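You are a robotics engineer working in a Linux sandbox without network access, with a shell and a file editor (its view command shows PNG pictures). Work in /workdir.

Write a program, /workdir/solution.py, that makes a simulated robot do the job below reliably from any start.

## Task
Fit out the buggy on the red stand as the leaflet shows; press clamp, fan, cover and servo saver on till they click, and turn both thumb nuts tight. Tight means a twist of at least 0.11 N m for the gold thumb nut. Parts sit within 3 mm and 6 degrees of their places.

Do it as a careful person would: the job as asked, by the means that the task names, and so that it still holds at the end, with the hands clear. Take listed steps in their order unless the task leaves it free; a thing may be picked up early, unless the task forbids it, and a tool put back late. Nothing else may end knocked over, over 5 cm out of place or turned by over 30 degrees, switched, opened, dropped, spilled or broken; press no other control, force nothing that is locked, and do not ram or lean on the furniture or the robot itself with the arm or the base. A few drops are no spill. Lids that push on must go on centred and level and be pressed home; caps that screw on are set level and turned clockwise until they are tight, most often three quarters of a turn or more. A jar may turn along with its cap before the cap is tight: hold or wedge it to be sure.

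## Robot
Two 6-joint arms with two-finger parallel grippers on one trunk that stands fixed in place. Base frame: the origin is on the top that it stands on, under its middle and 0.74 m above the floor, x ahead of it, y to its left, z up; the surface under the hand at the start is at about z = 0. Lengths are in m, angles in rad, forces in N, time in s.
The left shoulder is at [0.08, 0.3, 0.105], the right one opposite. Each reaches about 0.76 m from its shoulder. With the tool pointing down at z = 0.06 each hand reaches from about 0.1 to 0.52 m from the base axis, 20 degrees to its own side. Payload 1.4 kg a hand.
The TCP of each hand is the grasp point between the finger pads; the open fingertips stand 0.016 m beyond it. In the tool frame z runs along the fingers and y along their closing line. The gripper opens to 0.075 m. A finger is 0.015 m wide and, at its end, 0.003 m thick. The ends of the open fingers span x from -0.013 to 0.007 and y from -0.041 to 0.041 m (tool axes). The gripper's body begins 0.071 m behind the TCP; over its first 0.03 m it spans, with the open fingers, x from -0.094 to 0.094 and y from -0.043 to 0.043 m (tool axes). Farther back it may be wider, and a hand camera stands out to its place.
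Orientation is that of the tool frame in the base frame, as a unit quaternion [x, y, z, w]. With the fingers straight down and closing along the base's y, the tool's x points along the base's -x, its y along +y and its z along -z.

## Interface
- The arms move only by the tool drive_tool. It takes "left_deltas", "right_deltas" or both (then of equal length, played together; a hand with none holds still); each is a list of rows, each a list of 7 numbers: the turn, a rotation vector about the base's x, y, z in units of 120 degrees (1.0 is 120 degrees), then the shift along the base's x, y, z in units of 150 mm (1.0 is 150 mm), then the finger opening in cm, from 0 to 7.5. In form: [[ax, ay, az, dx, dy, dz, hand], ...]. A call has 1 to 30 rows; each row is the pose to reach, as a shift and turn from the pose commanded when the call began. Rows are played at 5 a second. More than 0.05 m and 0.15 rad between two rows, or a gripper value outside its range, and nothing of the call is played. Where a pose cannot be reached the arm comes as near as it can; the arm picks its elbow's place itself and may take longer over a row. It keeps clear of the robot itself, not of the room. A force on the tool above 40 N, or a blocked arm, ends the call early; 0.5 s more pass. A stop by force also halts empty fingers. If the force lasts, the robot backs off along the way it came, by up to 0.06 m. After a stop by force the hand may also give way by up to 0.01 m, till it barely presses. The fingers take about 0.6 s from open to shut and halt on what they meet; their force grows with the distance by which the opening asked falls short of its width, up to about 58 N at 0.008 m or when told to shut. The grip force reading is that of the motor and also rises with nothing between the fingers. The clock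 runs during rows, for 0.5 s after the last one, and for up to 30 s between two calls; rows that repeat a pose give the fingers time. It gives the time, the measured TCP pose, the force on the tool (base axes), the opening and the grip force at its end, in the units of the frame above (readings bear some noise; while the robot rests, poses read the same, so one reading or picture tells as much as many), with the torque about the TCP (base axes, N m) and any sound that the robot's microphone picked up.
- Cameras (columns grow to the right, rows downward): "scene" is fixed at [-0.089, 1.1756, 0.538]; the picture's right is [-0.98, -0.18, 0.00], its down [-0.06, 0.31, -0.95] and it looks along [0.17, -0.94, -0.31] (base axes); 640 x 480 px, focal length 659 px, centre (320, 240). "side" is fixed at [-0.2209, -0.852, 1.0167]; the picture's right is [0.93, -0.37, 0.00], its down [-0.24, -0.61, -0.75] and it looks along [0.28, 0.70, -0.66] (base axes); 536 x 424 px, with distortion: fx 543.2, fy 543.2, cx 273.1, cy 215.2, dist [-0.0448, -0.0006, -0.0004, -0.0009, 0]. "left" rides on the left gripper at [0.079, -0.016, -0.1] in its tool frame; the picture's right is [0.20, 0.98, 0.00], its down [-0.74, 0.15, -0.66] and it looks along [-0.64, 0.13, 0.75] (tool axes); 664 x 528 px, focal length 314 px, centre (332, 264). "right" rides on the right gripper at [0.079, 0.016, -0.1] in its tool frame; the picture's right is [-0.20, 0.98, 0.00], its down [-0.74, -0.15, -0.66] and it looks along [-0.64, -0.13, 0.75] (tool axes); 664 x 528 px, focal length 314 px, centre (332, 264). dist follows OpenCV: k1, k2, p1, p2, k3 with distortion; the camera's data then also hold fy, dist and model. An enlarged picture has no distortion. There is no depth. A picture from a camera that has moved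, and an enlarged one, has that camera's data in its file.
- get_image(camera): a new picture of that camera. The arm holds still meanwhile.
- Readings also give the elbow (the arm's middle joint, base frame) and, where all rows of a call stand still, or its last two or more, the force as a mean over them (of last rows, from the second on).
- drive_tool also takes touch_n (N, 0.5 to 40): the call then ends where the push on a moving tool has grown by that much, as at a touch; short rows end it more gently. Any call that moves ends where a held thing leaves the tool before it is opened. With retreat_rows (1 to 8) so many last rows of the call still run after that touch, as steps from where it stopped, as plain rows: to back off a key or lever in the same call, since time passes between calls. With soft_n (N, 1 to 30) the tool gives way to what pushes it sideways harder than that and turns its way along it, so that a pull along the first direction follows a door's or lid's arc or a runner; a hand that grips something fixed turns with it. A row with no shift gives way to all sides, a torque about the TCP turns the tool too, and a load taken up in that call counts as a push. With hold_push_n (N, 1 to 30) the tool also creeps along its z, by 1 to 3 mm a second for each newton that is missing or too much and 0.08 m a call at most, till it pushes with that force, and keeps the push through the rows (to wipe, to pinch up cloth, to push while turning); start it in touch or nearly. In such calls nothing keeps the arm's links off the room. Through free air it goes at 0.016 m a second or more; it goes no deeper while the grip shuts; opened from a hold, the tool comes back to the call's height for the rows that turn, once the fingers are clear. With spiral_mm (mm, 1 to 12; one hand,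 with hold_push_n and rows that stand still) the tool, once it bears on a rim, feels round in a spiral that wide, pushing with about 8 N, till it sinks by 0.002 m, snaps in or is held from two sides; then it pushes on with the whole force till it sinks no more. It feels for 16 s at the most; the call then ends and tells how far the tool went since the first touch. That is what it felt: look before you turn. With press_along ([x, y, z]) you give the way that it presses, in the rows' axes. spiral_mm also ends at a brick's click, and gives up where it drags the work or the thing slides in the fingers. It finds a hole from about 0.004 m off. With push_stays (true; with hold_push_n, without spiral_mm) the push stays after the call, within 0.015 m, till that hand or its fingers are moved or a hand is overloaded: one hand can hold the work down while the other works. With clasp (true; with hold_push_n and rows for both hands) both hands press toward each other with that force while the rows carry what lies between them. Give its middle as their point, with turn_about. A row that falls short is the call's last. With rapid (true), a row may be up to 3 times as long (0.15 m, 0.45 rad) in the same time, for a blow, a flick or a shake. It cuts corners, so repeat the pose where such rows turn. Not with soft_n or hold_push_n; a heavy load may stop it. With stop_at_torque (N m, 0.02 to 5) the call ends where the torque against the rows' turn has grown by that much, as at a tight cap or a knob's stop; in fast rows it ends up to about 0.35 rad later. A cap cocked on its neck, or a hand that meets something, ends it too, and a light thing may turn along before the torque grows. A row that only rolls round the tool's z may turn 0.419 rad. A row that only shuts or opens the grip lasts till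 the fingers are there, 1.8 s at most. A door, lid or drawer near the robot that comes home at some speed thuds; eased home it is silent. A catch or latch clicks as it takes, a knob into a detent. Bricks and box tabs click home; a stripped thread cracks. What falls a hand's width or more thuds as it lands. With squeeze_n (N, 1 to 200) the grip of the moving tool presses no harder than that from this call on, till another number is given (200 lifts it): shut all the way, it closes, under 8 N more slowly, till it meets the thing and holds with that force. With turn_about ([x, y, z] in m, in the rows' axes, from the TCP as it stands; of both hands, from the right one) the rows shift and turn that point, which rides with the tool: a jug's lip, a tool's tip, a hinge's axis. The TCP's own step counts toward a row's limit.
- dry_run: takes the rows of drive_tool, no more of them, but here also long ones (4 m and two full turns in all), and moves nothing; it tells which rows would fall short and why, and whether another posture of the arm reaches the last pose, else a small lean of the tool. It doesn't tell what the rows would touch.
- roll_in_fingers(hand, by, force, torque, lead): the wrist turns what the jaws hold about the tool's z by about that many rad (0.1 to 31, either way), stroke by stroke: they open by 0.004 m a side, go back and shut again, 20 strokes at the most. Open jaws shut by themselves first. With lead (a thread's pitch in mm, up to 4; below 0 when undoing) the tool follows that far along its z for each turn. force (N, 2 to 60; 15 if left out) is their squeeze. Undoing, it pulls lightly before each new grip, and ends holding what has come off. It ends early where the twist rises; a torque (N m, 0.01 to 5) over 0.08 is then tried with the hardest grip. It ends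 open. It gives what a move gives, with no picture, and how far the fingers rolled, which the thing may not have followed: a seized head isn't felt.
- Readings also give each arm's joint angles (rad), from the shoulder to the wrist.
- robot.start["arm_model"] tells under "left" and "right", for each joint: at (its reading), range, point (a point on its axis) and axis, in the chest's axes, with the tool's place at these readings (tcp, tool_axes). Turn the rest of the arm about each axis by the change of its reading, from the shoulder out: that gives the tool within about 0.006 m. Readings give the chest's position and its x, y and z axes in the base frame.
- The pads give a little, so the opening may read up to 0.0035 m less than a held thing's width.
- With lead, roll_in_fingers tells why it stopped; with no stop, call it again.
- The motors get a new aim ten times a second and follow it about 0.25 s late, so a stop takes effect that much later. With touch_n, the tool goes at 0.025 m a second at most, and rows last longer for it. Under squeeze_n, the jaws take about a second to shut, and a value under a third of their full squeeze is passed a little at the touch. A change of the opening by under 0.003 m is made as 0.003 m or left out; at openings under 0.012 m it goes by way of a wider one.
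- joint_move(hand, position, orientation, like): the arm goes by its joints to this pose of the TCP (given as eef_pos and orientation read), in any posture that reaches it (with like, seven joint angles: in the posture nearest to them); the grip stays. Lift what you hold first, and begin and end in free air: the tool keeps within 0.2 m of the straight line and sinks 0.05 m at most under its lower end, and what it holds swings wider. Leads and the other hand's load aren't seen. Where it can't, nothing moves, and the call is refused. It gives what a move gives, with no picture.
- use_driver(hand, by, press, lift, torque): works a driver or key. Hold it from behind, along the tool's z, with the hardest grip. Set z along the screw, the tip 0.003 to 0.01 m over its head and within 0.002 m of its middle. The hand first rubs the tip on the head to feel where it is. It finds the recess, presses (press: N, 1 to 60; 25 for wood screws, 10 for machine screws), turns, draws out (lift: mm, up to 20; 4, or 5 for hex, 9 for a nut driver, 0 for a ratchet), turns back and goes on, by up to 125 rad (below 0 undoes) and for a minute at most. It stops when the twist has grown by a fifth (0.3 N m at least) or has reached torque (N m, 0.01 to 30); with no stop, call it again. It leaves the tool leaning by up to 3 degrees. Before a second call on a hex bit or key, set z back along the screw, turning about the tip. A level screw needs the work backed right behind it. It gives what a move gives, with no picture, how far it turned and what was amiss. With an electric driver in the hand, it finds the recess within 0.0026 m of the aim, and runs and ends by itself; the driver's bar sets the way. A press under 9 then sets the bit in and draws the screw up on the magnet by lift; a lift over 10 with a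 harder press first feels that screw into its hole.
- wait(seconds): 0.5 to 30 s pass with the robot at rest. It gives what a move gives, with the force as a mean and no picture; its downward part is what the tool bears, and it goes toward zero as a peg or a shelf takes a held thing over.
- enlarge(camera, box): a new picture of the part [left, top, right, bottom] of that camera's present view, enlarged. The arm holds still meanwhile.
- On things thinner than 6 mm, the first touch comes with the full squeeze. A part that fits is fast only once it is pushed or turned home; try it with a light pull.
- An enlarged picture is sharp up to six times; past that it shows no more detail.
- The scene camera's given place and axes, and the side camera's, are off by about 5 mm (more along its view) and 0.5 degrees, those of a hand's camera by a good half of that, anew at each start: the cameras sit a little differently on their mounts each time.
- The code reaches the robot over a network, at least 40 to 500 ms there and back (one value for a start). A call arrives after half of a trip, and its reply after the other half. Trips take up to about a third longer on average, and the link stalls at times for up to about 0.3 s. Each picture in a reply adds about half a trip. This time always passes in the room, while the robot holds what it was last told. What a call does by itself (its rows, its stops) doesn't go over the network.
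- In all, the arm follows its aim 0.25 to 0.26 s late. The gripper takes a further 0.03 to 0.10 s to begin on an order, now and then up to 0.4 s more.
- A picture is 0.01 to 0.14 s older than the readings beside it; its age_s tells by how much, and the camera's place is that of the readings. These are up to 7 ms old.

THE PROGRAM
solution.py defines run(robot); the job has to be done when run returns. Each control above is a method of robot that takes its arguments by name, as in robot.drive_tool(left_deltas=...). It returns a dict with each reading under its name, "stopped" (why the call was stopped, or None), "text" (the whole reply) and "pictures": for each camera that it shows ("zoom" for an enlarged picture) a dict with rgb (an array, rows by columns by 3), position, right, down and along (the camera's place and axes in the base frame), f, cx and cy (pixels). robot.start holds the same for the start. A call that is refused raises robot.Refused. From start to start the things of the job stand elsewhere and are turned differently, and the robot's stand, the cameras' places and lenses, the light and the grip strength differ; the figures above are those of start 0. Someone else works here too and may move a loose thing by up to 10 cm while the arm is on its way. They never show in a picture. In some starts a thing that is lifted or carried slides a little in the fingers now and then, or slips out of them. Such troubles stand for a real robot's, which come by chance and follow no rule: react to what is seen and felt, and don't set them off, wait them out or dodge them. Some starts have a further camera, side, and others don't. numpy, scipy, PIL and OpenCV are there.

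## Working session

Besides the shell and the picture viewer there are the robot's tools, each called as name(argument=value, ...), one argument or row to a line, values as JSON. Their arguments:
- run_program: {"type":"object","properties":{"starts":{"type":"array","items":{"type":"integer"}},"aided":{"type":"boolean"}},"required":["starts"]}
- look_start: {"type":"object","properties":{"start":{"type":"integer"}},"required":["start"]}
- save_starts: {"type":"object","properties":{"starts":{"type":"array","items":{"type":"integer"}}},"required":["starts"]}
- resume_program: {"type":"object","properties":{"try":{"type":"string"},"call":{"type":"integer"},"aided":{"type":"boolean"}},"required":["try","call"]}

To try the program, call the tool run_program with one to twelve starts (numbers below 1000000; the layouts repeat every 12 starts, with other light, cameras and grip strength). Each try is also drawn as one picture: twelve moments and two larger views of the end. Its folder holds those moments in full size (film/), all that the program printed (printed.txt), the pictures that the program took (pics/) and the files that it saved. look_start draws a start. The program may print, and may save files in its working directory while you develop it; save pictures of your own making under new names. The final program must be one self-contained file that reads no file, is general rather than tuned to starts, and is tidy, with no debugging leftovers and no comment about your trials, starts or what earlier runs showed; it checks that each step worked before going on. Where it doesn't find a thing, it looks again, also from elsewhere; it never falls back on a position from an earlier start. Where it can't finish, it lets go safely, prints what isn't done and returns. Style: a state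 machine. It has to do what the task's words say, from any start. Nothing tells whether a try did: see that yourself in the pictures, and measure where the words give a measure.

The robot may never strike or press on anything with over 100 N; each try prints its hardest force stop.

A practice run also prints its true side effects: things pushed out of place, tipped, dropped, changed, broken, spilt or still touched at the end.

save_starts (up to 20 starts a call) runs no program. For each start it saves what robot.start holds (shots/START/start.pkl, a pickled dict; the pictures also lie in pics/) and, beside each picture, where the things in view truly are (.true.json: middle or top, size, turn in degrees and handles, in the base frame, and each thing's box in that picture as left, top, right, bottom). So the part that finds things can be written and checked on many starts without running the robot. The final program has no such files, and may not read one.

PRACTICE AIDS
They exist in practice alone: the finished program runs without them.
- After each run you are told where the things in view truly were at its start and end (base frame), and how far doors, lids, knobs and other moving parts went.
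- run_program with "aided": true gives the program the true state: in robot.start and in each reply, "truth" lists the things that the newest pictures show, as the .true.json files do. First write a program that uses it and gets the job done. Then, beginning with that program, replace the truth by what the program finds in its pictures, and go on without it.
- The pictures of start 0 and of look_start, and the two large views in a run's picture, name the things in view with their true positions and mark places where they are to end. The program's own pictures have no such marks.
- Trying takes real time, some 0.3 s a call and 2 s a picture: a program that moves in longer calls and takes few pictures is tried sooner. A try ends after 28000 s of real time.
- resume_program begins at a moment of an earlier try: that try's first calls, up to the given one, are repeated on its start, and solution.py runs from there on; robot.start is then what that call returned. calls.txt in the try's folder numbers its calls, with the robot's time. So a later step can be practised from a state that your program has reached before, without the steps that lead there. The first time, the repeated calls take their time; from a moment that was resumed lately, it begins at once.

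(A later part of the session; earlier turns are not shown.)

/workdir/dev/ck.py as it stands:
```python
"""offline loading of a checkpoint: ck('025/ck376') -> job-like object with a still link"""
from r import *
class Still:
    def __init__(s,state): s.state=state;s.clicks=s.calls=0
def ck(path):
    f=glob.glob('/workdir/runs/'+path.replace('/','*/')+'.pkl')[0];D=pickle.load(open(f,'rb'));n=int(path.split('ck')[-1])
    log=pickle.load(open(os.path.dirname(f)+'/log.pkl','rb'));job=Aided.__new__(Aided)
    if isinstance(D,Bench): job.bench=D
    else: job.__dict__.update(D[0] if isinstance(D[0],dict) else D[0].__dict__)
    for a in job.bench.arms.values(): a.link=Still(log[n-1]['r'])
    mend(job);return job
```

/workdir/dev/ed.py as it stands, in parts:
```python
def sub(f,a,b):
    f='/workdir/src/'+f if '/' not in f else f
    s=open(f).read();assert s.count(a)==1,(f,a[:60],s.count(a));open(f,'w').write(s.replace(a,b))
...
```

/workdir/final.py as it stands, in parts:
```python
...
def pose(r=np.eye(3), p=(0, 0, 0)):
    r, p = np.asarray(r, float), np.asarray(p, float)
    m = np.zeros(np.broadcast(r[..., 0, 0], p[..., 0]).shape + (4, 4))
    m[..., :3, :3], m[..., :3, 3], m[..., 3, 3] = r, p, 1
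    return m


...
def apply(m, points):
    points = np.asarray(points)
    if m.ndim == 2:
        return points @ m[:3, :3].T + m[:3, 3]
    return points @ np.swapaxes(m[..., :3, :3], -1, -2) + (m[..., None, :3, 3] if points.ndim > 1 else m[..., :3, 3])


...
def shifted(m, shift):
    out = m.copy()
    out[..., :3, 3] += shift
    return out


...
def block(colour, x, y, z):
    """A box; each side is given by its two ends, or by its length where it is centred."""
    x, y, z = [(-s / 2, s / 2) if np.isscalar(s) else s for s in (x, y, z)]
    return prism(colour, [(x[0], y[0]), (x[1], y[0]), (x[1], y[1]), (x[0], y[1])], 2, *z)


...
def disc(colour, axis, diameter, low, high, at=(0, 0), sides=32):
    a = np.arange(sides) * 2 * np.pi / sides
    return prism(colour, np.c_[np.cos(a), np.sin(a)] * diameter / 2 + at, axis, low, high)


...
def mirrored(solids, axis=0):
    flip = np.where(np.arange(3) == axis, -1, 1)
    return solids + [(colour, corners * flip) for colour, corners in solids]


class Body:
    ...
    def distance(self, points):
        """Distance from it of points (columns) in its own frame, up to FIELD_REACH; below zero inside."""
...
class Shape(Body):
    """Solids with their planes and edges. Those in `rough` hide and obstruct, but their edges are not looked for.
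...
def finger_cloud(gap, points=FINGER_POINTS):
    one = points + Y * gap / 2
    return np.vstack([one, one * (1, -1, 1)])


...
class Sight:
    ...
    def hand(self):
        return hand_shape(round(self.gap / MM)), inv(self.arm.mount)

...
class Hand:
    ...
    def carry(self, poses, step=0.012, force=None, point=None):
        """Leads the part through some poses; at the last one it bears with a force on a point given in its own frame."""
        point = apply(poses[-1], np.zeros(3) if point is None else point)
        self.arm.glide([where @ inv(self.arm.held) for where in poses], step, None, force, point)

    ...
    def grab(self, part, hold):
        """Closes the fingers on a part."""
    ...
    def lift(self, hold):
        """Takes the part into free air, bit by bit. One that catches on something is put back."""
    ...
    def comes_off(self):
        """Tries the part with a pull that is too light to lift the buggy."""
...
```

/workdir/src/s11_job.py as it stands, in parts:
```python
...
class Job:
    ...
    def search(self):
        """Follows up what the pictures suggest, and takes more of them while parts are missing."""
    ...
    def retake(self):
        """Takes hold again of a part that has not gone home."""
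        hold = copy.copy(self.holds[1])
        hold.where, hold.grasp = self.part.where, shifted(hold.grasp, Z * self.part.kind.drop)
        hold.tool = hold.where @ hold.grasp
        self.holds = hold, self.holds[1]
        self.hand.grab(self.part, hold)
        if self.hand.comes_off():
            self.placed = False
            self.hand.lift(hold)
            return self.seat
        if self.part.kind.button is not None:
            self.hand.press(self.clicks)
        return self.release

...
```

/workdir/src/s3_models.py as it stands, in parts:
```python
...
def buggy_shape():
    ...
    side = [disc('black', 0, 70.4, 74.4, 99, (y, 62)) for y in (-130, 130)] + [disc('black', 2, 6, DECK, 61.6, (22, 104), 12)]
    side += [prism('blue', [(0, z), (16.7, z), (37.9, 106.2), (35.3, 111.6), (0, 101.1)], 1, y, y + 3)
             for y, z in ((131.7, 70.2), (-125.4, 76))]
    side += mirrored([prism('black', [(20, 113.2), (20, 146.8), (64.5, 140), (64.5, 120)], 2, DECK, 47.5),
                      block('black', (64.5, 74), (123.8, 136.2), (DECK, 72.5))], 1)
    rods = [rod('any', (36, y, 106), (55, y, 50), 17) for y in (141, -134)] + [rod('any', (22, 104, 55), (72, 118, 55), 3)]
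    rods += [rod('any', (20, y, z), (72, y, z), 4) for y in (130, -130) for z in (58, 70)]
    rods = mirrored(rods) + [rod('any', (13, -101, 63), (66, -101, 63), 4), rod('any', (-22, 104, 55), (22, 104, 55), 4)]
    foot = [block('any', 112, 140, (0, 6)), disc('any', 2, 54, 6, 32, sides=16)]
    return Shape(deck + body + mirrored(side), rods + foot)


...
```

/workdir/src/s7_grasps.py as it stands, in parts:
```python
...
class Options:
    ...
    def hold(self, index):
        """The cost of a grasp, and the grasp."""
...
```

```bash
cd /workdir; sed -n 1,260p src/s7_grasps.py
```

```text
from s6_arm import *  # DEV

# ----------------------------------------------------------------------------------------------------------------------
# What is known of the bench, and the choice of grasps
# ----------------------------------------------------------------------------------------------------------------------
TIP = np.array([0.0005, 0, FINGERTIP])
SWINGS = pose(p=TIP) @ pose(rot(1, np.array([-26, 26]) * DEG)) @ pose(p=-TIP)   # how far a load may turn in the fingers
PARKED = {hand: np.array([0.9 * SIDE[hand], -0.3, 1.2, 1.3, 0, 0]) for hand in HANDS}


class Part:
    def __init__(self, kind, where):
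        self.kind, self.where, self.seat, self.detours = kind, where, None, 0

    @property
    def thing(self):
        return self.kind.shape, self.where

    @property
    def middle(self):
        return apply(self.where, self.kind.shape.middle)

    @property
    def rests(self):
        """The ways in which it may be laid down: none of them farther from upright than it is."""
        return self.kind.rests[self.kind.rests[:, 2, 2] > min(self.where[2, 2] - 0.15, 0.9)]


class Bench:
    """The arms and all things round them, in the frame that the buggy has at first."""

    def __init__(self, arms):
        self.arms, self.parts, self.buggy, self.table = arms, [], None, None
        self.random = np.random.default_rng(0)

    def fixtures(self):
        feet = [(ARM_FOOT, arm.base @ pose(p=arm_base(hand) * (1, 1, 0))) for hand, arm in self.arms.items()]
        return [(BUGGY, self.buggy)] * (self.buggy is not None) + [(MAST, self.arms['left'].base), *feet]

    def shift_buggy(self, where):
        """Takes the buggy, with what has been fitted to it, to be elsewhere."""
        shift, self.buggy = where @ inv(self.buggy), where
        for part in self.parts:
            if part.seat is not None:
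                part.where, part.seat = shift @ part.where, shift @ part.seat

    def things(self, without=None):
        return self.fixtures() + [self.table.clutter] + [part.thing for part in self.parts if part is not without]

    def screens(self, camera, lens, arm=None, q=None):
        """The pixels of a picture that known things take up. A hand's camera is given with its arm and that arm's posture."""
        things = [(shape, inv(camera) @ where) for shape, where in self.fixtures() + [part.thing for part in self.parts]]
        spheres = [arm_spheres(other.hand, other.frames(other.q), OPEN) for other in self.arms.values() if other is not arm]
        if arm:
            spheres.append(arm_spheres(arm.hand, arm.frames(q), 0)[:2])
            things.append((hand_shape(round(arm.gap / MM)), inv(arm.mount)))
        return lens.cover(things, placed(inv(camera), np.vstack(sum(spheres, []))))

    def other(self, arm):
        return next(other for other in self.arms.values() if other is not arm)

    def space(self, arm, gap=0.0):
        other = self.other(arm)
        spheres = np.vstack(arm_spheres(other.hand, other.frames(other.q), OPEN))
        load = apply(arm.held, skin(arm.load.kind)) if arm.load else None
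        return Space(arm, self.things(arm.load), spheres, max(gap, arm.gap), load)

    def park(self, arm):
        if joint_span(arm.q - PARKED[arm.hand]) > 0.04:
            self.move(arm, PARKED[arm.hand])

    def travel(self, arm, q, gap=None):
        """Moves an arm to a posture, once the other one is out of the way."""
        self.park(self.other(arm))
        self.move(arm, q, gap)

    def move(self, arm, q, gap=None):
        space = self.space(arm, gap or 0.0)
        way = arm.load and space.careful_route(arm.q, q, functools.partial(self.carrying_risks, arm)) or space.route(arm.q, q)
        if way is None:
            raise Trouble(f'the {arm.hand} arm has no free way')
        arm.sag = np.zeros(6)
        arm.follow([posture for corner in way[1:-1] for posture in (corner, corner)] + [q], gap)
        if joint_span(arm.q - q) > 0.012:
            note('off after travel', (arm.q - q) * 1000)  # DEV
            arm.relax()
            arm.follow([q])

    def carrying_risks(self, arm, q):
        """How bad it would be in these postures if the load fell, from high up or not on the open table, or if it swung."""
        tools, points = arm.tool(q), corners_round(arm.load.kind, arm.held, 0)
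        middles, ends = apply(tools @ arm.held, arm.load.kind.shape.middle), points[norm(points - TIP) > 0.05]
        below = middles * (1, 1, 0)
        risks = middles[:, 2].clip(0.05) / 0.05 + np.minimum(openness_costs(self, below, arm.load), 4) + edge_costs(self, below)
        if len(ends):
            swung = apply(tools, np.vstack(apply(SWINGS, ends)))
            risks += 500 * (0.02 - distance_to(self.things(arm.load), swung, 0.02).min(-1).clip(0))
        return risks

    def planned_space(self, arm, without):
        """The room that an arm will have once the other one is parked."""
        other = self.other(arm)
        spheres = np.vstack(arm_spheres(other.hand, other.frames(PARKED[other.hand]), OPEN))
        return Space(arm, self.things(without), spheres, OPEN)


def corners_round(kind, where, pad=0.012):
    return apply(where, np.array(list(itertools.product(*zip(kind.shape.low - pad, kind.shape.high + pad)))))


@functools.cache
def skin(kind):
    """Points all over a part."""
    points = np.vstack([kind.shape.surface(6 * MM)[0], kind.shape.corners])
    return points[np.unique(np.rint(points / (4 * MM)), axis=0, return_index=True)[1]]


@functools.cache
def fine_skin(kind):
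    return np.vstack([kind.shape.surface(kind.shape.radius / 15)[0], kind.shape.corners])


def pinch_poses(kind, heading, place, tilts):
    """The tool's poses in a part's frame, with the fingertips at a place and the hand tilted about their closing line."""
    spins = np.array([0, np.pi] if kind.turns == 1 or heading is None else [0])
    line = rot(0, -np.pi / 2) if heading is None else rot(2, (90 - heading) * DEG)
    r = line @ rot(2, spins)[:, None] @ DOWN @ rot(1, tilts)
    return pose(r, place - r @ TIP + Z * 0.0055 * np.abs(np.sin(tilts))[:, None] * (kind is STRAP)).reshape(-1, 4, 4)


def bites(kind, tools, width):
    """How far the fingers lap over what they close on, for the worse of the two."""
    x, y, z = np.moveaxis(apply(inv(tools), fine_skin(kind)), -1, 0)
    depth = np.min([FINGERTIP - z, 0.006 - x, x + 0.005 + 0.9 * (FINGERTIP - z)], 0)
    return np.min([np.where(side * y > width / 2 - 0.0012, depth, 0).max(1) for side in (-1, 1)], 0)


@functools.cache
def grasps(kind):
    """All ways to hold a kind of part, its symmetry aside: the tool's poses in its frame, the widths, the costs, and the
    further costs of seating it that way. The saver's arm is best seen where it points to the camera's side."""
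    found = []
    for number, (heading, width, places) in enumerate(kind.grips + kind.pinches):
        firm = number < len(kind.grips)
        for rank, place in enumerate(places):
            most = 180 if rank == 0 and len(kind.rests) > 1 else 138 if kind is CLAMP else 48
            cost = 0.25 * (rank > 0) + min((norm(place[:2]) / 0.02) ** 2, 1 + norm(place[:2]) / 0.03) + (not firm)
            tools = pinch_poses(kind, heading, place, np.arange(-most, most + 1, 6) * DEG)
            found += [(tool, width, cost + slight, 2.5 * (kind is SAVER and tool[1, 0] < 0) if firm else np.inf)
                      for tool, slight in zip(tools, shortage(bites(kind, tools, width) - 0.0008, 0.002)) if slight < 4]
    if kind is MOTOR:
        rolls = [pose(p=0.018 * Z) @ pose(rot(0, angle * DEG)) @ pose(p=-0.018 * Z) for angle in (-32, -16, 16, 32)]
        found += [(roll @ tool, width, cost + 0.5, 0) for roll in rolls for tool, width, cost, _ in found[::2]]
    return tuple(map(np.array, zip(*found)))


def shortage(room, enough):
    """A cost that begins where the room is less than enough and grows as it runs out."""
    return np.where(room > 0, 6 * np.maximum(1 - room / enough, 0) ** 2, np.inf)


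def lean_costs(tools):
    lean = np.arccos(np.clip(-tools[..., 2, 2], -1, 1))
    return np.where(lean < 75 * DEG, (lean / 0.5) ** 2, np.inf)


def table_costs(hand, tools):
    """The cost of the hand's lean and of its nearness to the table."""
    palm = palm_spheres(hand)
    heights = [tools[..., 2, :3] @ points.T + tools[..., 2, 3:] for points in (palm[:, :3], finger_cloud(0.03)[::2])]
    return (lean_costs(tools) + shortage((heights[0] - palm[:, 3]).min(-1) - 0.002, 0.012)
            + shortage(heights[1].min(-1) - 0.0003, 0.002))


def failure_costs(arm, tools):
    """Poses like those in which something has gone wrong are the last to be tried again."""
    gaps = [apart(failed, tools) for failed in arm.failures]
    return sum(3 * np.exp(-(distance / 0.03) ** 2 - (angle / 0.35) ** 2) for distance, angle in gaps)


def hold_costs(space, tools, widths, seated=False):
    """How hard it is to have the hand in these poses, and by how much each finger can then open."""
    shape = tools.shape[:-2]
    tools, widths = tools.reshape(-1, 4, 4), np.broadcast_to(widths, shape).ravel()
    q, margin = space.arm.solve(tools)
    costs = shortage(margin - 0.02, 0.12) + lean_costs(tools) * (3 if seated else 1) + failure_costs(space.arm, tools)
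    plays, enough = np.zeros(len(tools)), 0.002 if seated else 0.005
    for width in np.unique(widths):
        use = np.nonzero(np.isfinite(costs) & (widths == width))[0]
        if len(use):
            space.gap = min(OPEN, width + 0.012)
            costs[use] += shortage(space.body(q[use]) - 0.002, 0.012)
            costs[use] += shortage(apply(tools[use], finger_cloud(width, FINGER_EDGES))[..., 2].min(-1) - 0.0003, 0.002)
            use = use[np.isfinite(costs[use])]
        if len(use):
            shut, narrow, wide = [space.fingers(tools[use], width + 2 * play) for play in (0, 0.003, 0.007)]
            options = [shortage(np.minimum(shut, narrow) - 0.0005, enough) + 0.7,
                       shortage(np.min([shut, narrow, wide], 0) - 0.0005, enough)]
            costs[use] += np.min(options, 0)
            plays[use] = np.where(options[0] < options[1], 0.003, 0.007)
    return costs.reshape(shape), plays.reshape(shape)


def along(offsets, spacing=0.004):
    """Points on the way from the origin through some others."""
    ends = [np.zeros(3), *offsets]
    return np.vstack([np.linspace(a, b, int(norm(b - a) / spacing) + 2)[1:] for a, b in zip(ends, ends[1:])])


def ways_out(tool, loaded):
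    """Ways on which the hand may leave a pose, as offsets from it, the plainest first."""
    back = -tool[:3, 2]
    level = unit(np.cross(tool[:3, 1], Z))
    level = level if level @ back >= 0 else -level
    for height in (0.045, 0.03, 0.07):
        yield [Z * height]
        if back[2] < 0.99:
            yield [back * height]
    for length in (0.02, 0.04, 0.06, 0.09, 0.13):
        for angle in (0, 25, -25, 50, -50, 75, -75, 110, -110, 180) if loaded else (0, 180):
            slide = rot(2, angle * DEG) @ level * length + Z * 0.003
            yield [Z * 0.003, slide, slide + Z * 0.035]


def onward_room(space, tool, heading):
    """The room on the best of some straight ways on from a pose; there is none where that pose lies in a pocket."""
    ways = unit([Z, -tool[:3, 2], heading])[:, None] * [[0.015], [0.03], [0.05], [0.07]]
    q, margin = space.arm.solve(pose(p=ways.reshape(-1, 3)) @ tool)
    return np.where(margin > 0, space.all(q), 0.006).reshape(3, -1).min(1).max() - 0.003


def way_out(space, tool, gap, load=None, part=None):
    """The best way between a pose and free air, and its cost. The open fingers have to pass the part."""
    space.gap, space.load = gap, None if load is None else np.c_[load, np.zeros(len(load))]
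    best = np.inf, None
    for rank, offsets in enumerate(ways_out(tool, load is not None)):
        if 0.04 * rank >= best[0]:
            break
        tools = pose(tool[:3, :3], tool[:3, 3] + along(offsets))
        q, margin = space.arm.solve(tools)
        if margin.min() < 0.02:
            continue
        room = space.all(q[-1:])[0]
        cost = 0.04 * rank + shortage(room - 0.006, 0.012)
        rooms = (lambda: space.fingers(tools[1:]).min(),
                 lambda: space.body(q).min() / 2,
                 lambda: onward_room(space, tools[-1], offsets[-1]) if room < 0.025 else room,
                 lambda: distance_to(space.things, apply(tools[1:], load), 0.02).min() + 0.001 if part is None
                 else space.fingers(tools, things=[part]).min() + 0.003)
        for least in rooms:
            if cost < best[0]:
                cost += shortage(least(), 0.005)
        if cost < best[0]:
            best = cost, offsets
    space.load = None
    return best


class Hold:
    """A grasp of a part at one place, with the opening of the fingers and the ways of the open and the loaded hand."""
```

```bash
cd /workdir; cat > dev/mo1.py <<'E'
from ck import *
import re
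for d in sorted(glob.glob('/workdir/runs/04[78]_start*')):
    lines=open(d+'/out.txt').read().split('\n')
    al=[l for l in lines if ' along [' in l]
    if len(al)<2: continue
    n=int(al[1].split()[0])
    cks=sorted(int(f.split('ck')[-1][:-4]) for f in glob.glob(d+'/ck*.pkl'))
    c=max(k for k in cks if k<n)
    job=ck(d.split('/')[-1]+f'/ck{c}');h=job.holds[1];arm=job.hand.arm
    load=[l for l in lines if 'load motor' in l and c<int(l.split()[0])<n]
    sl=sum(np.array(re.search(r'\[(.*?)\]',l).group(1).split(),float) for l in load)
    held=arm.held@pose(p=sl*MM)
    z=float(re.search(r'\[(.*?)\]',al[1]).group(1).split()[2])
    tr=[l for l in lines if 'truth motor' in l and int(l.split()[0])<n][-1];ez=float(re.search(r'error \[(.*?)\]',tr).group(1).split()[2])
    tool=pose(p=(0.029+.0008,-.068,.0445+(z-ez)*MM))@inv(held)
    gear=Shape([disc('white', 0, 55.3, 66, 70.3, (-101, 62.5))])
    cl=apply(tool,finger_cloud(.036))
    print(d.split('_')[-1],'x axis',tool[:3,0].round(2),'z',tool[:3,2].round(2),'tip',(apply(tool,TIP)*1000).round(1),'h %.1f'%(z-ez),'F',al[1].split()[-1],'gear %.1f'%(1000*gear.distance(cl.T).min()),'all %.1f'%(1000*BUGGY.distance(cl.T).min()),
      'plan %.1f'%(1000*BUGGY.distance(apply(h.tool,finger_cloud(.036)).T).min()))
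E
python dev/mo1.py
```

```text
start87 x axis [-0.99  0.   -0.1 ] z [ 0.1   0.   -0.99] tip [ 30.6 -68.2  63.6] h 5.5 F -0.3] gear 8.6 all 3.6 plan 1.6
start88 x axis [-1.  0.  0.] z [ 0.  0. -1.] tip [ 29.6 -68.2  64.4] h 5.4 F 3.0] gear 5.3 all 5.1 plan 2.1
start89 x axis [-1.  0.  0.] z [ 0.  0. -1.] tip [ 29.  -67.8  64. ] h 5.3 F 3.1] gear 5.4 all 4.6 plan 2.1
start90 x axis [-1.  0.  0.] z [ 0.  0. -1.] tip [ 28.9 -67.8  63.9] h 4.9 F 1.8] gear 5.5 all 4.6 plan 2.1
start91 x axis [-1.  0.  0.] z [ 0.  0. -1.] tip [ 29.1 -67.8  63.1] h 7.2 F 5.0] gear 4.8 all 3.7 plan 2.1
start92 x axis [-0.99  0.   -0.1 ] z [ 0.1   0.   -0.99] tip [ 28. -68.  61.] h 3.2 F 2] gear 9.1 all 1.1 plan 1.6
start93 x axis [-0.99  0.   -0.1 ] z [ 0.1   0.   -0.99] tip [ 30.4 -68.1  63.1] h 4.1 F 1.3] gear 8.4 all 3.1 plan 1.6
start94 x axis [-0.99  0.   -0.1 ] z [ 0.1   0.   -0.99] tip [ 31.1 -68.1  61.4] h 3.0 F -0.2] gear 6.8 all 1.4 plan 1.6
start95 x axis [-0.99  0.   -0.1 ] z [ 0.1   0.   -0.99] tip [ 30.2 -68.1  62.4] h 5.0 F 3.8] gear 8.1 all 2.5 plan 1.6
start96 x axis [-1.  0.  0.] z [ 0.  0. -1.] tip [ 28.6 -68.1  66.6] h 8.9 F 4.4] gear 7.5 all 7.2 plan 2.1
start98 x axis [-0.99  0.   -0.1 ] z [ 0.1   0.   -0.99] tip [ 28.8 -68.1  60.2] h 3.1 F -1.8] gear 8.1 all 0.4 plan 1.6
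start100 x axis [-1.  0.  0.] z [ 0.  0. -1.] tip [ 26.5 -68.2  66.9] h 7.7 F 2.3] gear 9.3 all 7.5 plan 2.1
start101 x axis [-1.  0.  0.] z [ 0.  0. -1.] tip [ 33.1 -67.7  58. ] h 6.6 F 5.3] gear -0.3 all -0.7 plan 2.1
start102 x axis [-1.  0.  0.] z [ 0.  0. -1.] tip [ 32.4 -68.   64.4] h 6.7 F 3.6] gear 3.4 all 3.3 plan 2.1
start103 x axis [-1.  0.  0.] z [ 0.  0. -1.] tip [ 28.9 -67.9  63.9] h 4.9 F 3.0] gear 5.5 all 4.5 plan 2.1
start104 x axis [-0.99  0.   -0.1 ] z [ 0.1   0.   -0.99] tip [ 34.  -68.   63.1] h 3.6 F 1] gear 5.3 all 3.2 plan 1.6
start105 x axis [-0.99  0.   -0.1 ] z [ 0.1   0.   -0.99] tip [ 29.9 -68.1  61.8] h 3.7 F -0.1] gear 8.0 all 1.8 plan 1.6
start106 x axis [-1.  0.  0.] z [ 0.  0. -1.] tip [ 27.7 -68.2  63.9] h 5.6 F 2.8] gear 6.4 all 4.5 plan 2.1
start107 x axis [-0.99  0.   -0.1 ] z [ 0.1   0.   -0.99] tip [ 29.7 -68.1  61.2] h 3.0 F -0.3] gear 7.8 all 1.2 plan 1.6
start108 x axis [-1.  0.  0.] z [ 0.  0. -1.] tip [ 29.9 -68.   61.8] h 3.1 F -1.7] gear 3.5 all 2.4 plan 2.1
start109 x axis [-1.  0.  0.] z [ 0.  0. -1.] tip [ 31.1 -67.8  63.7] h 6.6 F 4.3] gear 4.0 all 4.1 plan 2.1
start110 x axis [-0.99  0.   -0.1 ] z [ 0.1   0.   -0.99] tip [ 30.9 -68.1  62.6] h 3.2 F 1.1] gear 7.6 all 2.6 plan 1.6
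start99 x axis [-0.99  0.   -0.1 ] z [ 0.1   0.   -0.99] tip [ 29.6 -68.1  61.7] h 5.2 F 2.1] gear 8.2 all 1.8 plan 1.6
```

```bash
cd /workdir; sed -i 's/held=arm.held@pose(p=sl\*MM)/held=pose(p=sl*MM)@arm.held/' dev/mo1.py; python dev/mo1.py | sed 's/x axis.*z \[/[/' | sort -k2,2; grep -n "def fit_load" -A22 src/s8_sighting.py
```

```text
start100 [ 0.  0. -1.] tip [ 32.6 -68.2  64.8] h 7.7 F 2.3] gear 3.3 all 3.4 plan 2.1
start101 [ 0.  0. -1.] tip [ 27.6 -67.7  67.5] h 6.6 F 5.3] gear 8.9 all 8.1 plan 2.1
start102 [ 0.  0. -1.] tip [ 27.1 -68.   63.8] h 6.7 F 3.6] gear 6.7 all 4.4 plan 2.1
start103 [ 0.  0. -1.] tip [ 30.5 -67.9  63.2] h 4.9 F 3.0] gear 3.8 all 3.8 plan 2.1
start104 [ 0.1   0.   -0.99] tip [ 26.2 -68.   62.1] h 3.6 F 1] gear 11.2 all 2.1 plan 1.6
start105 [ 0.1   0.   -0.99] tip [ 29.7 -68.1  60.7] h 3.7 F -0.1] gear 7.6 all 0.8 plan 1.6
start106 [ 0.  0. -1.] tip [ 30.3 -68.2  62.7] h 5.6 F 2.8] gear 3.6 all 3.3 plan 2.1
start107 [ 0.1   0.   -0.99] tip [ 28.9 -68.1  61.3] h 3.0 F -0.3] gear 8.5 all 1.4 plan 1.6
start108 [ 0.  0. -1.] tip [ 28.7 -68.   61. ] h 3.1 F -1.7] gear 3.8 all 1.6 plan 2.1
start109 [ 0.  0. -1.] tip [ 30.2 -67.8  62.8] h 6.6 F 4.3] gear 3.8 all 3.4 plan 2.1
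start110 [ 0.1   0.   -0.99] tip [ 28.8 -68.1  60.7] h 3.2 F 1.1] gear 8.3 all 0.8 plan 1.6
start87 [ 0.1   0.   -0.99] tip [ 29.  -68.2  62.9] h 5.5 F -0.3] gear 9.3 all 3.0 plan 1.6
start88 [ 0.  0. -1.] tip [ 30.8 -68.2  63.3] h 5.4 F 3.0] gear 3.7 all 3.8 plan 2.1
start89 [ 0.  0. -1.] tip [ 30.  -67.8  62. ] h 5.3 F 3.1] gear 3.6 all 2.6 plan 2.1
start90 [ 0.  0. -1.] tip [ 29.3 -67.8  62.3] h 4.9 F 1.8] gear 4.2 all 2.9 plan 2.1
start91 [ 0.  0. -1.] tip [ 29.7 -67.8  62.6] h 7.2 F 5.0] gear 4.0 all 3.2 plan 2.1
start92 [ 0.1   0.   -0.99] tip [ 30.4 -68.   61.7] h 3.2 F 2] gear 7.4 all 1.7 plan 1.6
start93 [ 0.1   0.   -0.99] tip [ 29.8 -68.1  60.2] h 4.1 F 1.3] gear 7.2 all 0.4 plan 1.6
start94 [ 0.1   0.   -0.99] tip [ 29.3 -68.1  61.2] h 3.0 F -0.2] gear 8.1 all 1.3 plan 1.6
start95 [ 0.1   0.   -0.99] tip [ 28.9 -68.1  61.2] h 5.0 F 3.8] gear 8.5 all 1.3 plan 1.6
start96 [ 0.  0. -1.] tip [ 32.  -68.1  63.6] h 8.9 F 4.4] gear 3.6 all 3.6 plan 2.1
start98 [ 0.1   0.   -0.99] tip [ 31.4 -68.1  62.1] h 3.1 F -1.8] gear 7.0 all 2.2 plan 1.6
start99 [ 0.1   0.   -0.99] tip [ 29.1 -68.1  60.5] h 5.2 F 2.1] gear 8.0 all 0.7 plan 1.6
198:def fit_load(bench, sight):
199-    """Fits the part in the hand. The fingers centre it and square it up along their closing line, but it may have slid."""
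200-    arm, view, shape = sight.arm, sight.views[-1], sight.arm.load.kind.shape
201-    others = sight.seen([thing for thing in bench.things(arm.load) if thing[0].exact])
202-    spin, down = 0.1 if arm.load.kind is SAVER else 0.015, unit(-sight.tool[2, :3] * (1, 0, 1))
203-
204-    def fitted(slide, tilt, looseness):
205-        held = pose(p=TIP + slide * down) @ pose(rot(1, tilt)) @ pose(p=-TIP) @ arm.held
206-        spread = [0.002 * looseness, 0.0004, 0.001 * looseness, 0.012, 0.04 * looseness, spin]
207-        prior = covariance_in(inv(held) @ pose(p=TIP), spread)
208-        return Fit([view], shape, inv(arm.mount) @ held, prior, others, (view.f * 0.02, 8, 5), shaded=True)
209-
210-    fit = fitted(0, 0, 1)
211-    if fit.score < 0.75:
212-        tried = [(slide * MM, 0) for slide in (4, 8, 12, 16)] + [(0, tilt * DEG) for tilt in (-25, -12, 12, 25)]
213-        other = max((fitted(*guess, 2.5) for guess in tried), key=lambda fit: fit.score)
214-        fit = other if other.score > fit.score + 0.1 else fit
215-    note('load', arm.load.kind.name, fit.score, fit.points, (arm.mount @ fit.where - arm.held)[:3, 3] * 1000, turn_of((arm.mount @ fit.where @ inv(arm.held))[:3, :3]) / DEG); show(fit, 'l')  # DEV
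216-    return fit
```

```bash
cd /workdir; sed -n 260,420p src/s7_grasps.py; sed -n 223,272p runs/048_start100/out.txt | grep -E "lifted|grip|pull|MOVE|put" | cut -c1-150
```

```text
    """A grasp of a part at one place, with the opening of the fingers and the ways of the open and the loaded hand."""

    def __init__(self, space, kind, index, where, seated=False):
        self.arm, self.index, self.where, self.seated = space.arm, index, where, seated
        self.grasp, self.width, cost, _ = [values[index] for values in grasps(kind)]
        self.tool = shifted(where @ self.grasp, Z * (kind.drop + 0.0015) * seated)
        room_cost, play = hold_costs(space, self.tool, self.width, seated)
        self.gap, self.cost = min(OPEN, self.width + 2 * play), (cost + room_cost) * (1.5 if seated else 1)
        if np.isfinite(self.cost):
            cost, self.open_way = way_out(space, self.tool, self.gap, part=(kind.shape, where))
            self.cost += cost
        if np.isfinite(self.cost):
            lift = Z * (kind.entry + 0.003) * seated
            cost, way = way_out(space, shifted(self.tool, lift), self.width, apply(inv(self.grasp), skin(kind)))
            self.cost, self.loaded_way = self.cost + cost, way and [lift + offset for offset in way]


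def rough_costs(space, kind, places, seated=False):
    """The cost of each grasp (columns) at each place (rows), the ways in and out aside."""
    tools, widths, costs, seating_costs = grasps(kind)
    room_costs = hold_costs(space, shifted(places[:, None] @ tools, Z * (kind.drop + 0.0015) * seated), widths, seated)[0]
    return (room_costs + costs + seating_costs) * 1.5 if seated else room_costs + costs


def cheapest(rough, exact, tries=8):
    """Works out the choices with the least rough costs till none can be better; `exact` gives a cost and a result."""
    best = np.inf, None
    for count, index in enumerate(np.argsort(rough)[:4 * tries]):
        if rough[index] >= best[0] - 0.3 or count >= tries and best[1] is not None:
            break
        best = min(best, exact(index), key=lambda choice: choice[0])
    return best


class Options:
    """An arm's grasps of a part at one place, rated roughly; they are worked out in full on demand."""

    def __init__(self, space, kind, where, seated=False):
        self.space, self.kind, self.seated, self.holds = space, kind, seated, {}
        self.places = where @ kind.alike
        self.table = rough_costs(space, kind, self.places, seated)
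        self.costs = self.table.min(0)

    def work_out(self, index, row):
        return Hold(self.space, self.kind, index, self.places[row], self.seated)

    def hold(self, index):
        """The cost of a grasp, and the grasp."""
        def exact(row):
            hold = self.work_out(index, row)
            return hold.cost, hold

        if index not in self.holds:
            self.holds[index] = cheapest(self.table[:, index], exact, 1)
        return self.holds[index]


NUT_GAP = 0.03


def turning_arc(space, seat):
    """The longest free run of tool poses clockwise round a stud. The hand leans so that the wrist is over the stud."""
    r, space.gap = DOWN @ rot(1, -14 * DEG), NUT_GAP
    tools = seat @ flat(0, 0, 0.0055, -np.arange(96) * 7.5 * DEG) @ pose(r, -r @ TIP)
    q, margin = space.arm.solve(tools)
    free = (margin > 0.05) & (space.body(q) > 0.005) & (space.fingers(tools) > 0.002)
    runs = ndimage.label(free)[0]
    return tools[free & (runs == np.bincount(runs, free).argmax())]


# ----------------------------------------------------------------------------------------------------------------------
# Moves: straight to the goal, or by way of a free place on the table for another grasp or the other arm
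# ----------------------------------------------------------------------------------------------------------------------
STAGING_COST, WORST_HOLD = 2.0, 6.0


def openness_costs(bench, points, without):
    """How hard it is to get at things that lie at these points of the table."""
    room = distance_to(bench.things(without), points[:, None] * (1, 1, 0) + Z * [[0.012], [0.045], [0.09]]).min(1)
    room = np.minimum(room, bench.table.depth_in(bench.table.bare, points) + 0.02)
    reach = np.array([norm((points - apply(arm.base, arm_base(hand)))[:, :2]) for hand, arm in bench.arms.items()])
    far = (np.maximum(np.maximum(0.22 - reach, reach - 0.44), 0) / 0.05) ** 2
    return shortage(room - 0.012, 0.06) + far.min(0)


def edge_costs(bench, points):
    """How likely it is that what falls at these points rolls off the table."""
    return 5 * np.maximum(1 - bench.table.depth_in(~bench.table.beyond, points) / 0.16, 0) ** 2


def table_grid(step):
    x, y = np.meshgrid(np.arange(-0.3, 0.3, step), np.arange(-0.36, 0.36, step))
    return np.c_[x.ravel(), y.ravel(), 0 * x.ravel()]


def free_places(bench, part, away):
    """Poses on the open table, well away from some points, in which a part may be put down, and their costs."""
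    points = table_grid(0.025)
    costs = openness_costs(bench, points, part) + edge_costs(bench, points) + norm(points - part.middle)
    costs += sum(shortage(norm((points - point)[:, :2]) - 0.12, 0.08) for point in away)
    chosen = []
    for k in np.argsort(costs)[:np.count_nonzero(costs < costs.min() + 3)]:
        if all(norm(points[k] - points[j]) > 0.04 for j in chosen):
            chosen.append(k)
    yaws = np.arange(18) * 20 * DEG
    places = flat(points[chosen, :1], points[chosen, 1:2], 0, yaws)[:, :, None] @ part.rests
    costs = np.broadcast_to(costs[chosen, None, None], places.shape[:3]).ravel()
    places = places.reshape(-1, 4, 4)
    room = distance_to(bench.things(part), apply(places, skin(part.kind)[::9])).min(-1)
    return places, costs + shortage(room - 0.01, 0.02)


def reach_costs(arm, tools):
    """A quick guess at how awkward tool poses are."""
    local = inv(arm.base) @ tools
    margin = inverse(arm.hand, local)[1]
    near = norm((local[..., :3, 3] - arm_base(arm.hand))[..., :2]) - 0.12
    return shortage(margin - 0.03, 0.15) + shortage(near, 0.1) + table_costs(arm.hand, tools)


def resting(kind, where):
    """The pose on the table that lies nearest to a given one."""
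    rest = kind.rests[np.argmax(kind.rests[:, 2, :3] @ where[2, :3])]
    turned = flat(0, 0, 0, yaw_of(where @ inv(rest))) @ rest
    return shifted(turned, (apply(where, kind.shape.middle) - apply(turned, kind.shape.middle)) * (1, 1, 0))


def release_poses(part, places, grasp):
    """A part that is turned over is let go on an edge, where it rights itself, so that the hand need not lean so far."""
    if len(part.rests) == 1:
        return places
    tools, corners = places @ grasp, part.kind.shape.corners
    lean, lying = np.arctan2(-tools[..., 2, 0], -tools[..., 2, 2]), apply(places, corners)
    width = np.ptp(lying @ np.cross(tools[..., :3, 1], Z)[..., None], axis=(-1, -2))
    most = np.minimum(0.5 * np.arctan2(width, np.ptp(lying[..., 2], axis=-1)), 25 * DEG)
    tipped = tools @ pose(rot(1, np.sign(lean) * np.clip(np.abs(lean) - 25 * DEG, 0, most))) @ inv(grasp)
    return shifted(tipped, -Z * apply(tipped, corners)[..., 2].min(-1, keepdims=True))


def best_holds(part, options, count=4):
    """Some of the cheapest grasps that also serve on the open table, for each way that the part may be laid there."""
    tools, found = grasps(options.kind)[0], {}
    for rest in part.rests:
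        costs = options.costs + table_costs(options.space.arm.hand, release_poses(part, rest, tools) @ tools)
        usable = (index for index in np.argsort(costs)[:4 * count] if np.isfinite(costs[index]) and options.hold(index)[1])
        found.update({index: options.hold(index)[1] for index in itertools.islice(usable, count)})
    return list(found.values())


def turnovers(part):
    """The slanting grasps with which a part can be set upright, rated with the moves that are then still to come."""
    ways = part.kind.grips + part.kind.pinches if len(part.rests) > 1 else []
    return [types.SimpleNamespace(grasp=tool, width=width, cost=10) for heading, width, places in ways if heading is not None
            for tool in pinch_poses(part.kind, heading, places[0], np.array([-54, -36, 36, 54]) * DEG)]


def staged_move(bench, part, firsts, goals, away=()):
    """The best move to a free place with one of some (space, hold) pairs, rated with the move that can follow it."""
    kind = part.kind
    lasts = [(goal.space, hold) for goal in goals for hold in best_holds(part, goal) + turnovers(part)]
    if not firsts or not lasts:
218 683s MOVE motor right 0 0 > 3.8 0 seat 0 tip [0 0 13.0] w 36.0
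228 695s grip [-0.77 -1.67 1] 35.2 36.0 52.9 [-0.2 1.9 0.4]
229 696s lifted 35.2 [-0.3 -0.5 -3.6] [-0.07 0.2 -1.03]
230 697s lifted 35.2 [-0.3 -2.3 -3.7] [0.3 -0.31 -1.38]
249 720s pull [-0.7 -0.46 4.9 -0.05 0.19 -0.03] [-1.3 -0.6 -3.6]
277 758s grip [1.65 -0.32 -3.4] 34.9 36.0 52.9 [0.6 0.7 4.3]
278 759s pull [0.02 -0.16 4.4 0.05 0.07 -0.03] [-2.7 -1 -2.2]
279 759s lifted 34.9 [-1.3 -1.7 -3.1] [-0.64 -0.84 -3.2]
280 760s lifted 34.9 [-2.5 -1 -3.2] [-1.48 -0.21 -2.92]
281 761s lifted 34.9 [1.9 1 -1.1] [0.1 0.48 -1.26]
282 761s lifted 34.9 [-0.1 -0.4 -1.8] [4.5 2.64 -4.4]
283 762s lifted 34.9 [1.3 0.2 -1.6] [17.5 17.0 -7.5]
```

```bash
cd /workdir; python - <<'E'
import sys;sys.path.insert(0,'dev')
from ed import *
sub('src/s3_models.py',"""    foot = [block('any', 112, 140, (0, 6)), disc('any', 2, 54, 6, 32, sides=16)]
    return Shape(deck + body + mirrored(side), rods + foot)""","""    foot = [block('any', 112, 140, (0, 6)), disc('any', 2, 54, 6, 32, sides=16)]
    gear_guard = block('any', (66, 70.3), (-112, -84), (85, 97))
    return Shape(deck + body + mirrored(side), [*rods, *foot, gear_guard])""")
sub('src/s11_job.py',"""        self.hand.grab(self.part, hold)
        if self.hand.comes_off():
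            self.placed = False
            self.hand.lift(hold)
            return self.seat""","""        try:
            self.hand.grab(self.part, hold)
        except Lost:
            return self.check
        if self.hand.comes_off():
            self.placed = False
            self.hand.carry([shifted(self.holds[1].where, offset) for offset in hold.loaded_way], 0.008)
            return self.seat""")
E
cat dev/ed.py; awk '$1>150' runs/048_start107/out.txt | grep -v -E "buggy (left|right)|lifted|CHECKPOINT" | cut -c1-170 | head -90
```

```text
def sub(f,a,b):
    f='/workdir/src/'+f if '/' not in f else f
    s=open(f).read();assert s.count(a)==1,(f,a[:60],s.count(a));open(f,'w').write(s.replace(a,b))
def cut(f,a,b,new):
    """replaces from a up to (not including) b; b=None: to the end"""
    f='/workdir/src/'+f if '/' not in f else f
    s=open(f).read();assert s.count(a)==1,(f,a[:60],s.count(a));i=s.index(a);j=len(s) if b is None else s.index(b,i+1);open(f,'w').write(s[:i]+new+s[j:])
154 602s grip [0.95 0.39 0.77] 0 43.8 33.9 [0.7 -0.2 0.5]
157 603s TROUBLE the fingers did not close on the clamp as they should
161 610s part clamp 0.07 248 [-1.43 2.14 -0.09] [0.01 -0 -1.62]
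161 610s    cand clamp 0.23 0.07 248 FALSE
161 610s identified 0.03 clamp
162 612s guess clamp 0.72 [260.1 -252.9]
165 616s part clamp 0.92 343 [1.25 0.88 0.16] [0.04 -0.01 -1.24]
165 616s    cand clamp 0.79 0.92 343 TRUE [0.24 -1.38] 0
165 616s part clamp 0.92 343 [1.39 1.24 0.16] [0.04 -0.01 -1.63]
165 616s    cand clamp 0.78 0.92 343 TRUE [0.24 -1.38] 0
165 617s part clamp 0.18 255 [-1.4 -0.2 0.03] [0.02 0 -7.8]
165 617s    cand clamp 0.67 0.18 255 TURNED [-0.39 -1.82] 91
165 617s part clamp 0.17 426 [0.46 -0.34 -0.13] [-0.03 0.03 7.9]
165 617s    cand clamp 0.66 0.17 426 TURNED [3.4 -4.6] 92
165 618s part clamp 0.18 437 [1.64 -1.68 -0.13] [-0.01 0.02 10.1]
165 618s    cand clamp 0.65 0.18 437 TURNED [3.4 -4.6] 92
165 618s part clamp 0.27 223 [-2.94 -0.98 -0.15] [-0.09 0 3.0]
165 618s    cand clamp 0.64 0.27 223 TURNED [-0.27 -2.52] 94
165 618s part clamp 0.15 486 [-0.05 -1.26 0.08] [-0.01 0.01 11.0]
165 618s    cand clamp 0.63 0.15 486 TURNED [1.29 -9.3] 98
165 619s part clamp 0.1 263 [0.67 1.85 0.19] [0.06 0.02 9.5]
165 619s    cand clamp 0.61 0.1 263 TURNED [12.6 -6.5] 139
165 619s part clamp 0.13 355 [-4.4 -3.5 0.05] [0.05 -0.08 11.2]
165 619s    cand clamp 0.6 0.13 355 TURNED [2 -10.1] 44
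165 619s part clamp 0.3 470 [-2.51 1.46 -0.66] [0.09 0.06 -10.1]
165 619s    cand clamp 0.6 0.3 470 TURNED [1.87 -3.7] 90
165 620s part clamp 0.1 397 [-0.82 2.6 -0.04] [-0.02 -0.02 -1.78]
165 620s    cand clamp 0.58 0.1 397 TURNED [11.5 -8.8] 113
165 621s part clamp 0.13 269 [-3.2 0.45 -0.07] [-0.01 -0.01 4.1]
165 621s    cand clamp 0.57 0.13 269 TURNED [5.3 -14.0] 167
165 621s part clamp 0.92 343 [2.24 0.01 0.16] [0.04 -0.01 1.85]
165 621s    cand clamp 0.68 0.92 343 TRUE [0.24 -1.38] 0
165 621s identified 0.75 clamp
165 621s missing []
166 630s rake clamp [262.2 -252.4 12.9] 14.1
166 630s MOVE strap right 0 0 > 0 0 [50.0 -260.0 0] 0 tip [0 0 6.0] w 11.5
168 636s part strap 0.97 496 [-0.75 -0.36 -0.98] [0.01 -0.04 -0.11]
168 636s    truth strap at [98.0 -314.0 7.0] yaw 179.0 tilt 0 | error [0.85 0.46 -0.98] 0.21
172 639s grip [-0.21 0.64 -0.15] 10.9 11.5 49.9 [-0.7 -0.1 4.3]
175 642s load strap 0.97 362 [-0.46 0.05 0.23] [0.12 -0.25 -0.08]
177 648s load strap 0.95 361 [-0.36 -0.2 0.51] [0.06 -0.13 -0.08]
177 648s share [0 0 0 0 0]
183 653s put down [0.18 -0.26 -1.87 0.12 -0.22 -0.17] [-0.6 -0.1 2.3]
187 658s rake clamp [262.2 -252.4 12.9] 12.7
187 658s MOVE strap right 1.37 24.0 > 11.3 24.0 [147.2 -221.6 3.0] [29.9 -8.0 0] tip [0 -13.0 8.2] w 11.5
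189 660s part strap 0.97 491 [-1.55 0.38 -1.05] [-0 -0.12 0.16]
189 660s    truth strap at [48.0 -260.0 7.0] yaw 80.0 tilt 0 | error [0.59 0.12 -1.05] -0.01
195 664s grip [-0.5 -0.05 0.07] 10.7 11.5 50.6 [0.4 0.4 1]
198 667s load strap 0.95 413 [-1.47 -0.09 1.19] [-0.03 -0.09 -0.15]
201 671s load strap 0.97 405 [-0.1 -0.13 0.31] [0.07 -0.08 -0.03]
204 674s raked [15.0 -4.0 0] [-2.56 -1.26 -2.55 -0.19 0.33 -0.36] [-2.3 -1.2 0.1]
205 675s raked [29.9 -8.0 0] [-0.72 -0.5 -1.79 -0.07 0.15 -0.19] [-1.5 -0.5 -0.5]
206 682s aside 1.37 [-150.0 -10.0 0]
208 691s load strap 0.97 414 [0.19 0.05 -0.27] [0.1 0.07 0.06]
208 691s share [0.7 0.7 0.7 0.7 0.7]
213 696s put down [0.35 0.56 -1.7 0.04 -0.09 0.04] [0.2 0.5 2.4]
220 706s part clamp 0.95 328 [0.8 0.07 -0.11] [0.05 -0.12 -0.22]
220 706s    cand clamp 0.72 0.95 328 TRUE [0.2 -1.39] 0
220 707s part clamp 0.18 438 [-1.02 1.57 0.03] [0.01 0.06 8.5]
220 707s    cand clamp 0.64 0.18 438 TURNED [2.14 -5.6] 91
220 708s part clamp 0.2 280 [-3.1 -3.5 0.09] [0.05 -0.01 8.2]
220 708s    cand clamp 0.64 0.2 280 TURNED [-2.17 -2.76] 90
220 708s part clamp 0.1 268 [0.63 1.11 -0.07] [-0.03 0 -1.8]
220 708s    cand clamp 0.64 0.1 268 TURNED [4.9 -2.49] 92
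220 709s part clamp 0.2 304 [0.89 1.47 -0.06] [0.02 0 15.1]
220 709s    cand clamp 0.63 0.2 304 TURNED [0.51 3.4] 106
220 709s part clamp 0.17 271 [-4.5 1.24 0.04] [-0.02 0.04 4.9]
220 709s    cand clamp 0.59 0.17 271 TURNED [0.37 -4.7] 122
220 710s part clamp 0.2 380 [0.21 6.3 -0.1] [0.02 -0.06 -9.1]
220 710s    cand clamp 0.57 0.2 380 TURNED [-2.09 -5.2] 83
220 711s part clamp 0.16 289 [-3.5 3.2 -0.33] [0.04 0.01 -3.3]
220 711s    cand clamp 0.56 0.16 289 TURNED [5.7 -1.88] 98
220 711s identified 0.74 clamp
221 716s rake clamp [262.2 -252.4 12.9] inf
222 717s TROUBLE there is no way to take the clamp
225 721s part clamp 0.93 339 [0.98 1.14 0.45] [0.04 -0.05 -1.94]
225 721s    cand clamp 0.77 0.93 339 TRUE [0.09 -1.29] 0
225 722s part clamp 0.93 338 [2.13 3.2 0.47] [0.05 -0.05 -13.7]
225 722s    cand clamp 0.68 0.93 338 TRUE [0.08 -1.28] 0
225 722s part clamp 0.17 430 [-1.86 2.34 -0.05] [0.03 -0.03 5.2]
225 722s    cand clamp 0.65 0.17 430 TURNED [2.25 -5.3] 91
225 722s part clamp 0.16 257 [-1.33 2.15 0.07] [0.03 -0.03 -5.7]
225 722s    cand clamp 0.64 0.16 257 TURNED [2.04 0.58] 91
225 723s part clamp 0.2 216 [-2.35 -0.86 0.07] [0 -0.05 -0.92]
225 723s    cand clamp 0.63 0.2 216 TURNED [0.7 -3.6] 94
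225 725s part clamp 0.3 454 [0.85 -2.01 -1.1] [0.15 -0.03 15.2]
225 725s    cand clamp 0.62 0.3 454 TURNED [2.31 -3.6] 90
225 726s part clamp 0.12 248 [-1.98 -3.2 0.03] [-0.05 0.06 -1.23]
225 727s    cand clamp 0.61 0.12 248 TURNED [0.85 -7.5] 92
225 728s part clamp 0.29 457 [-2.75 3.3 -0.57] [0.05 0.05 -15.8]
```

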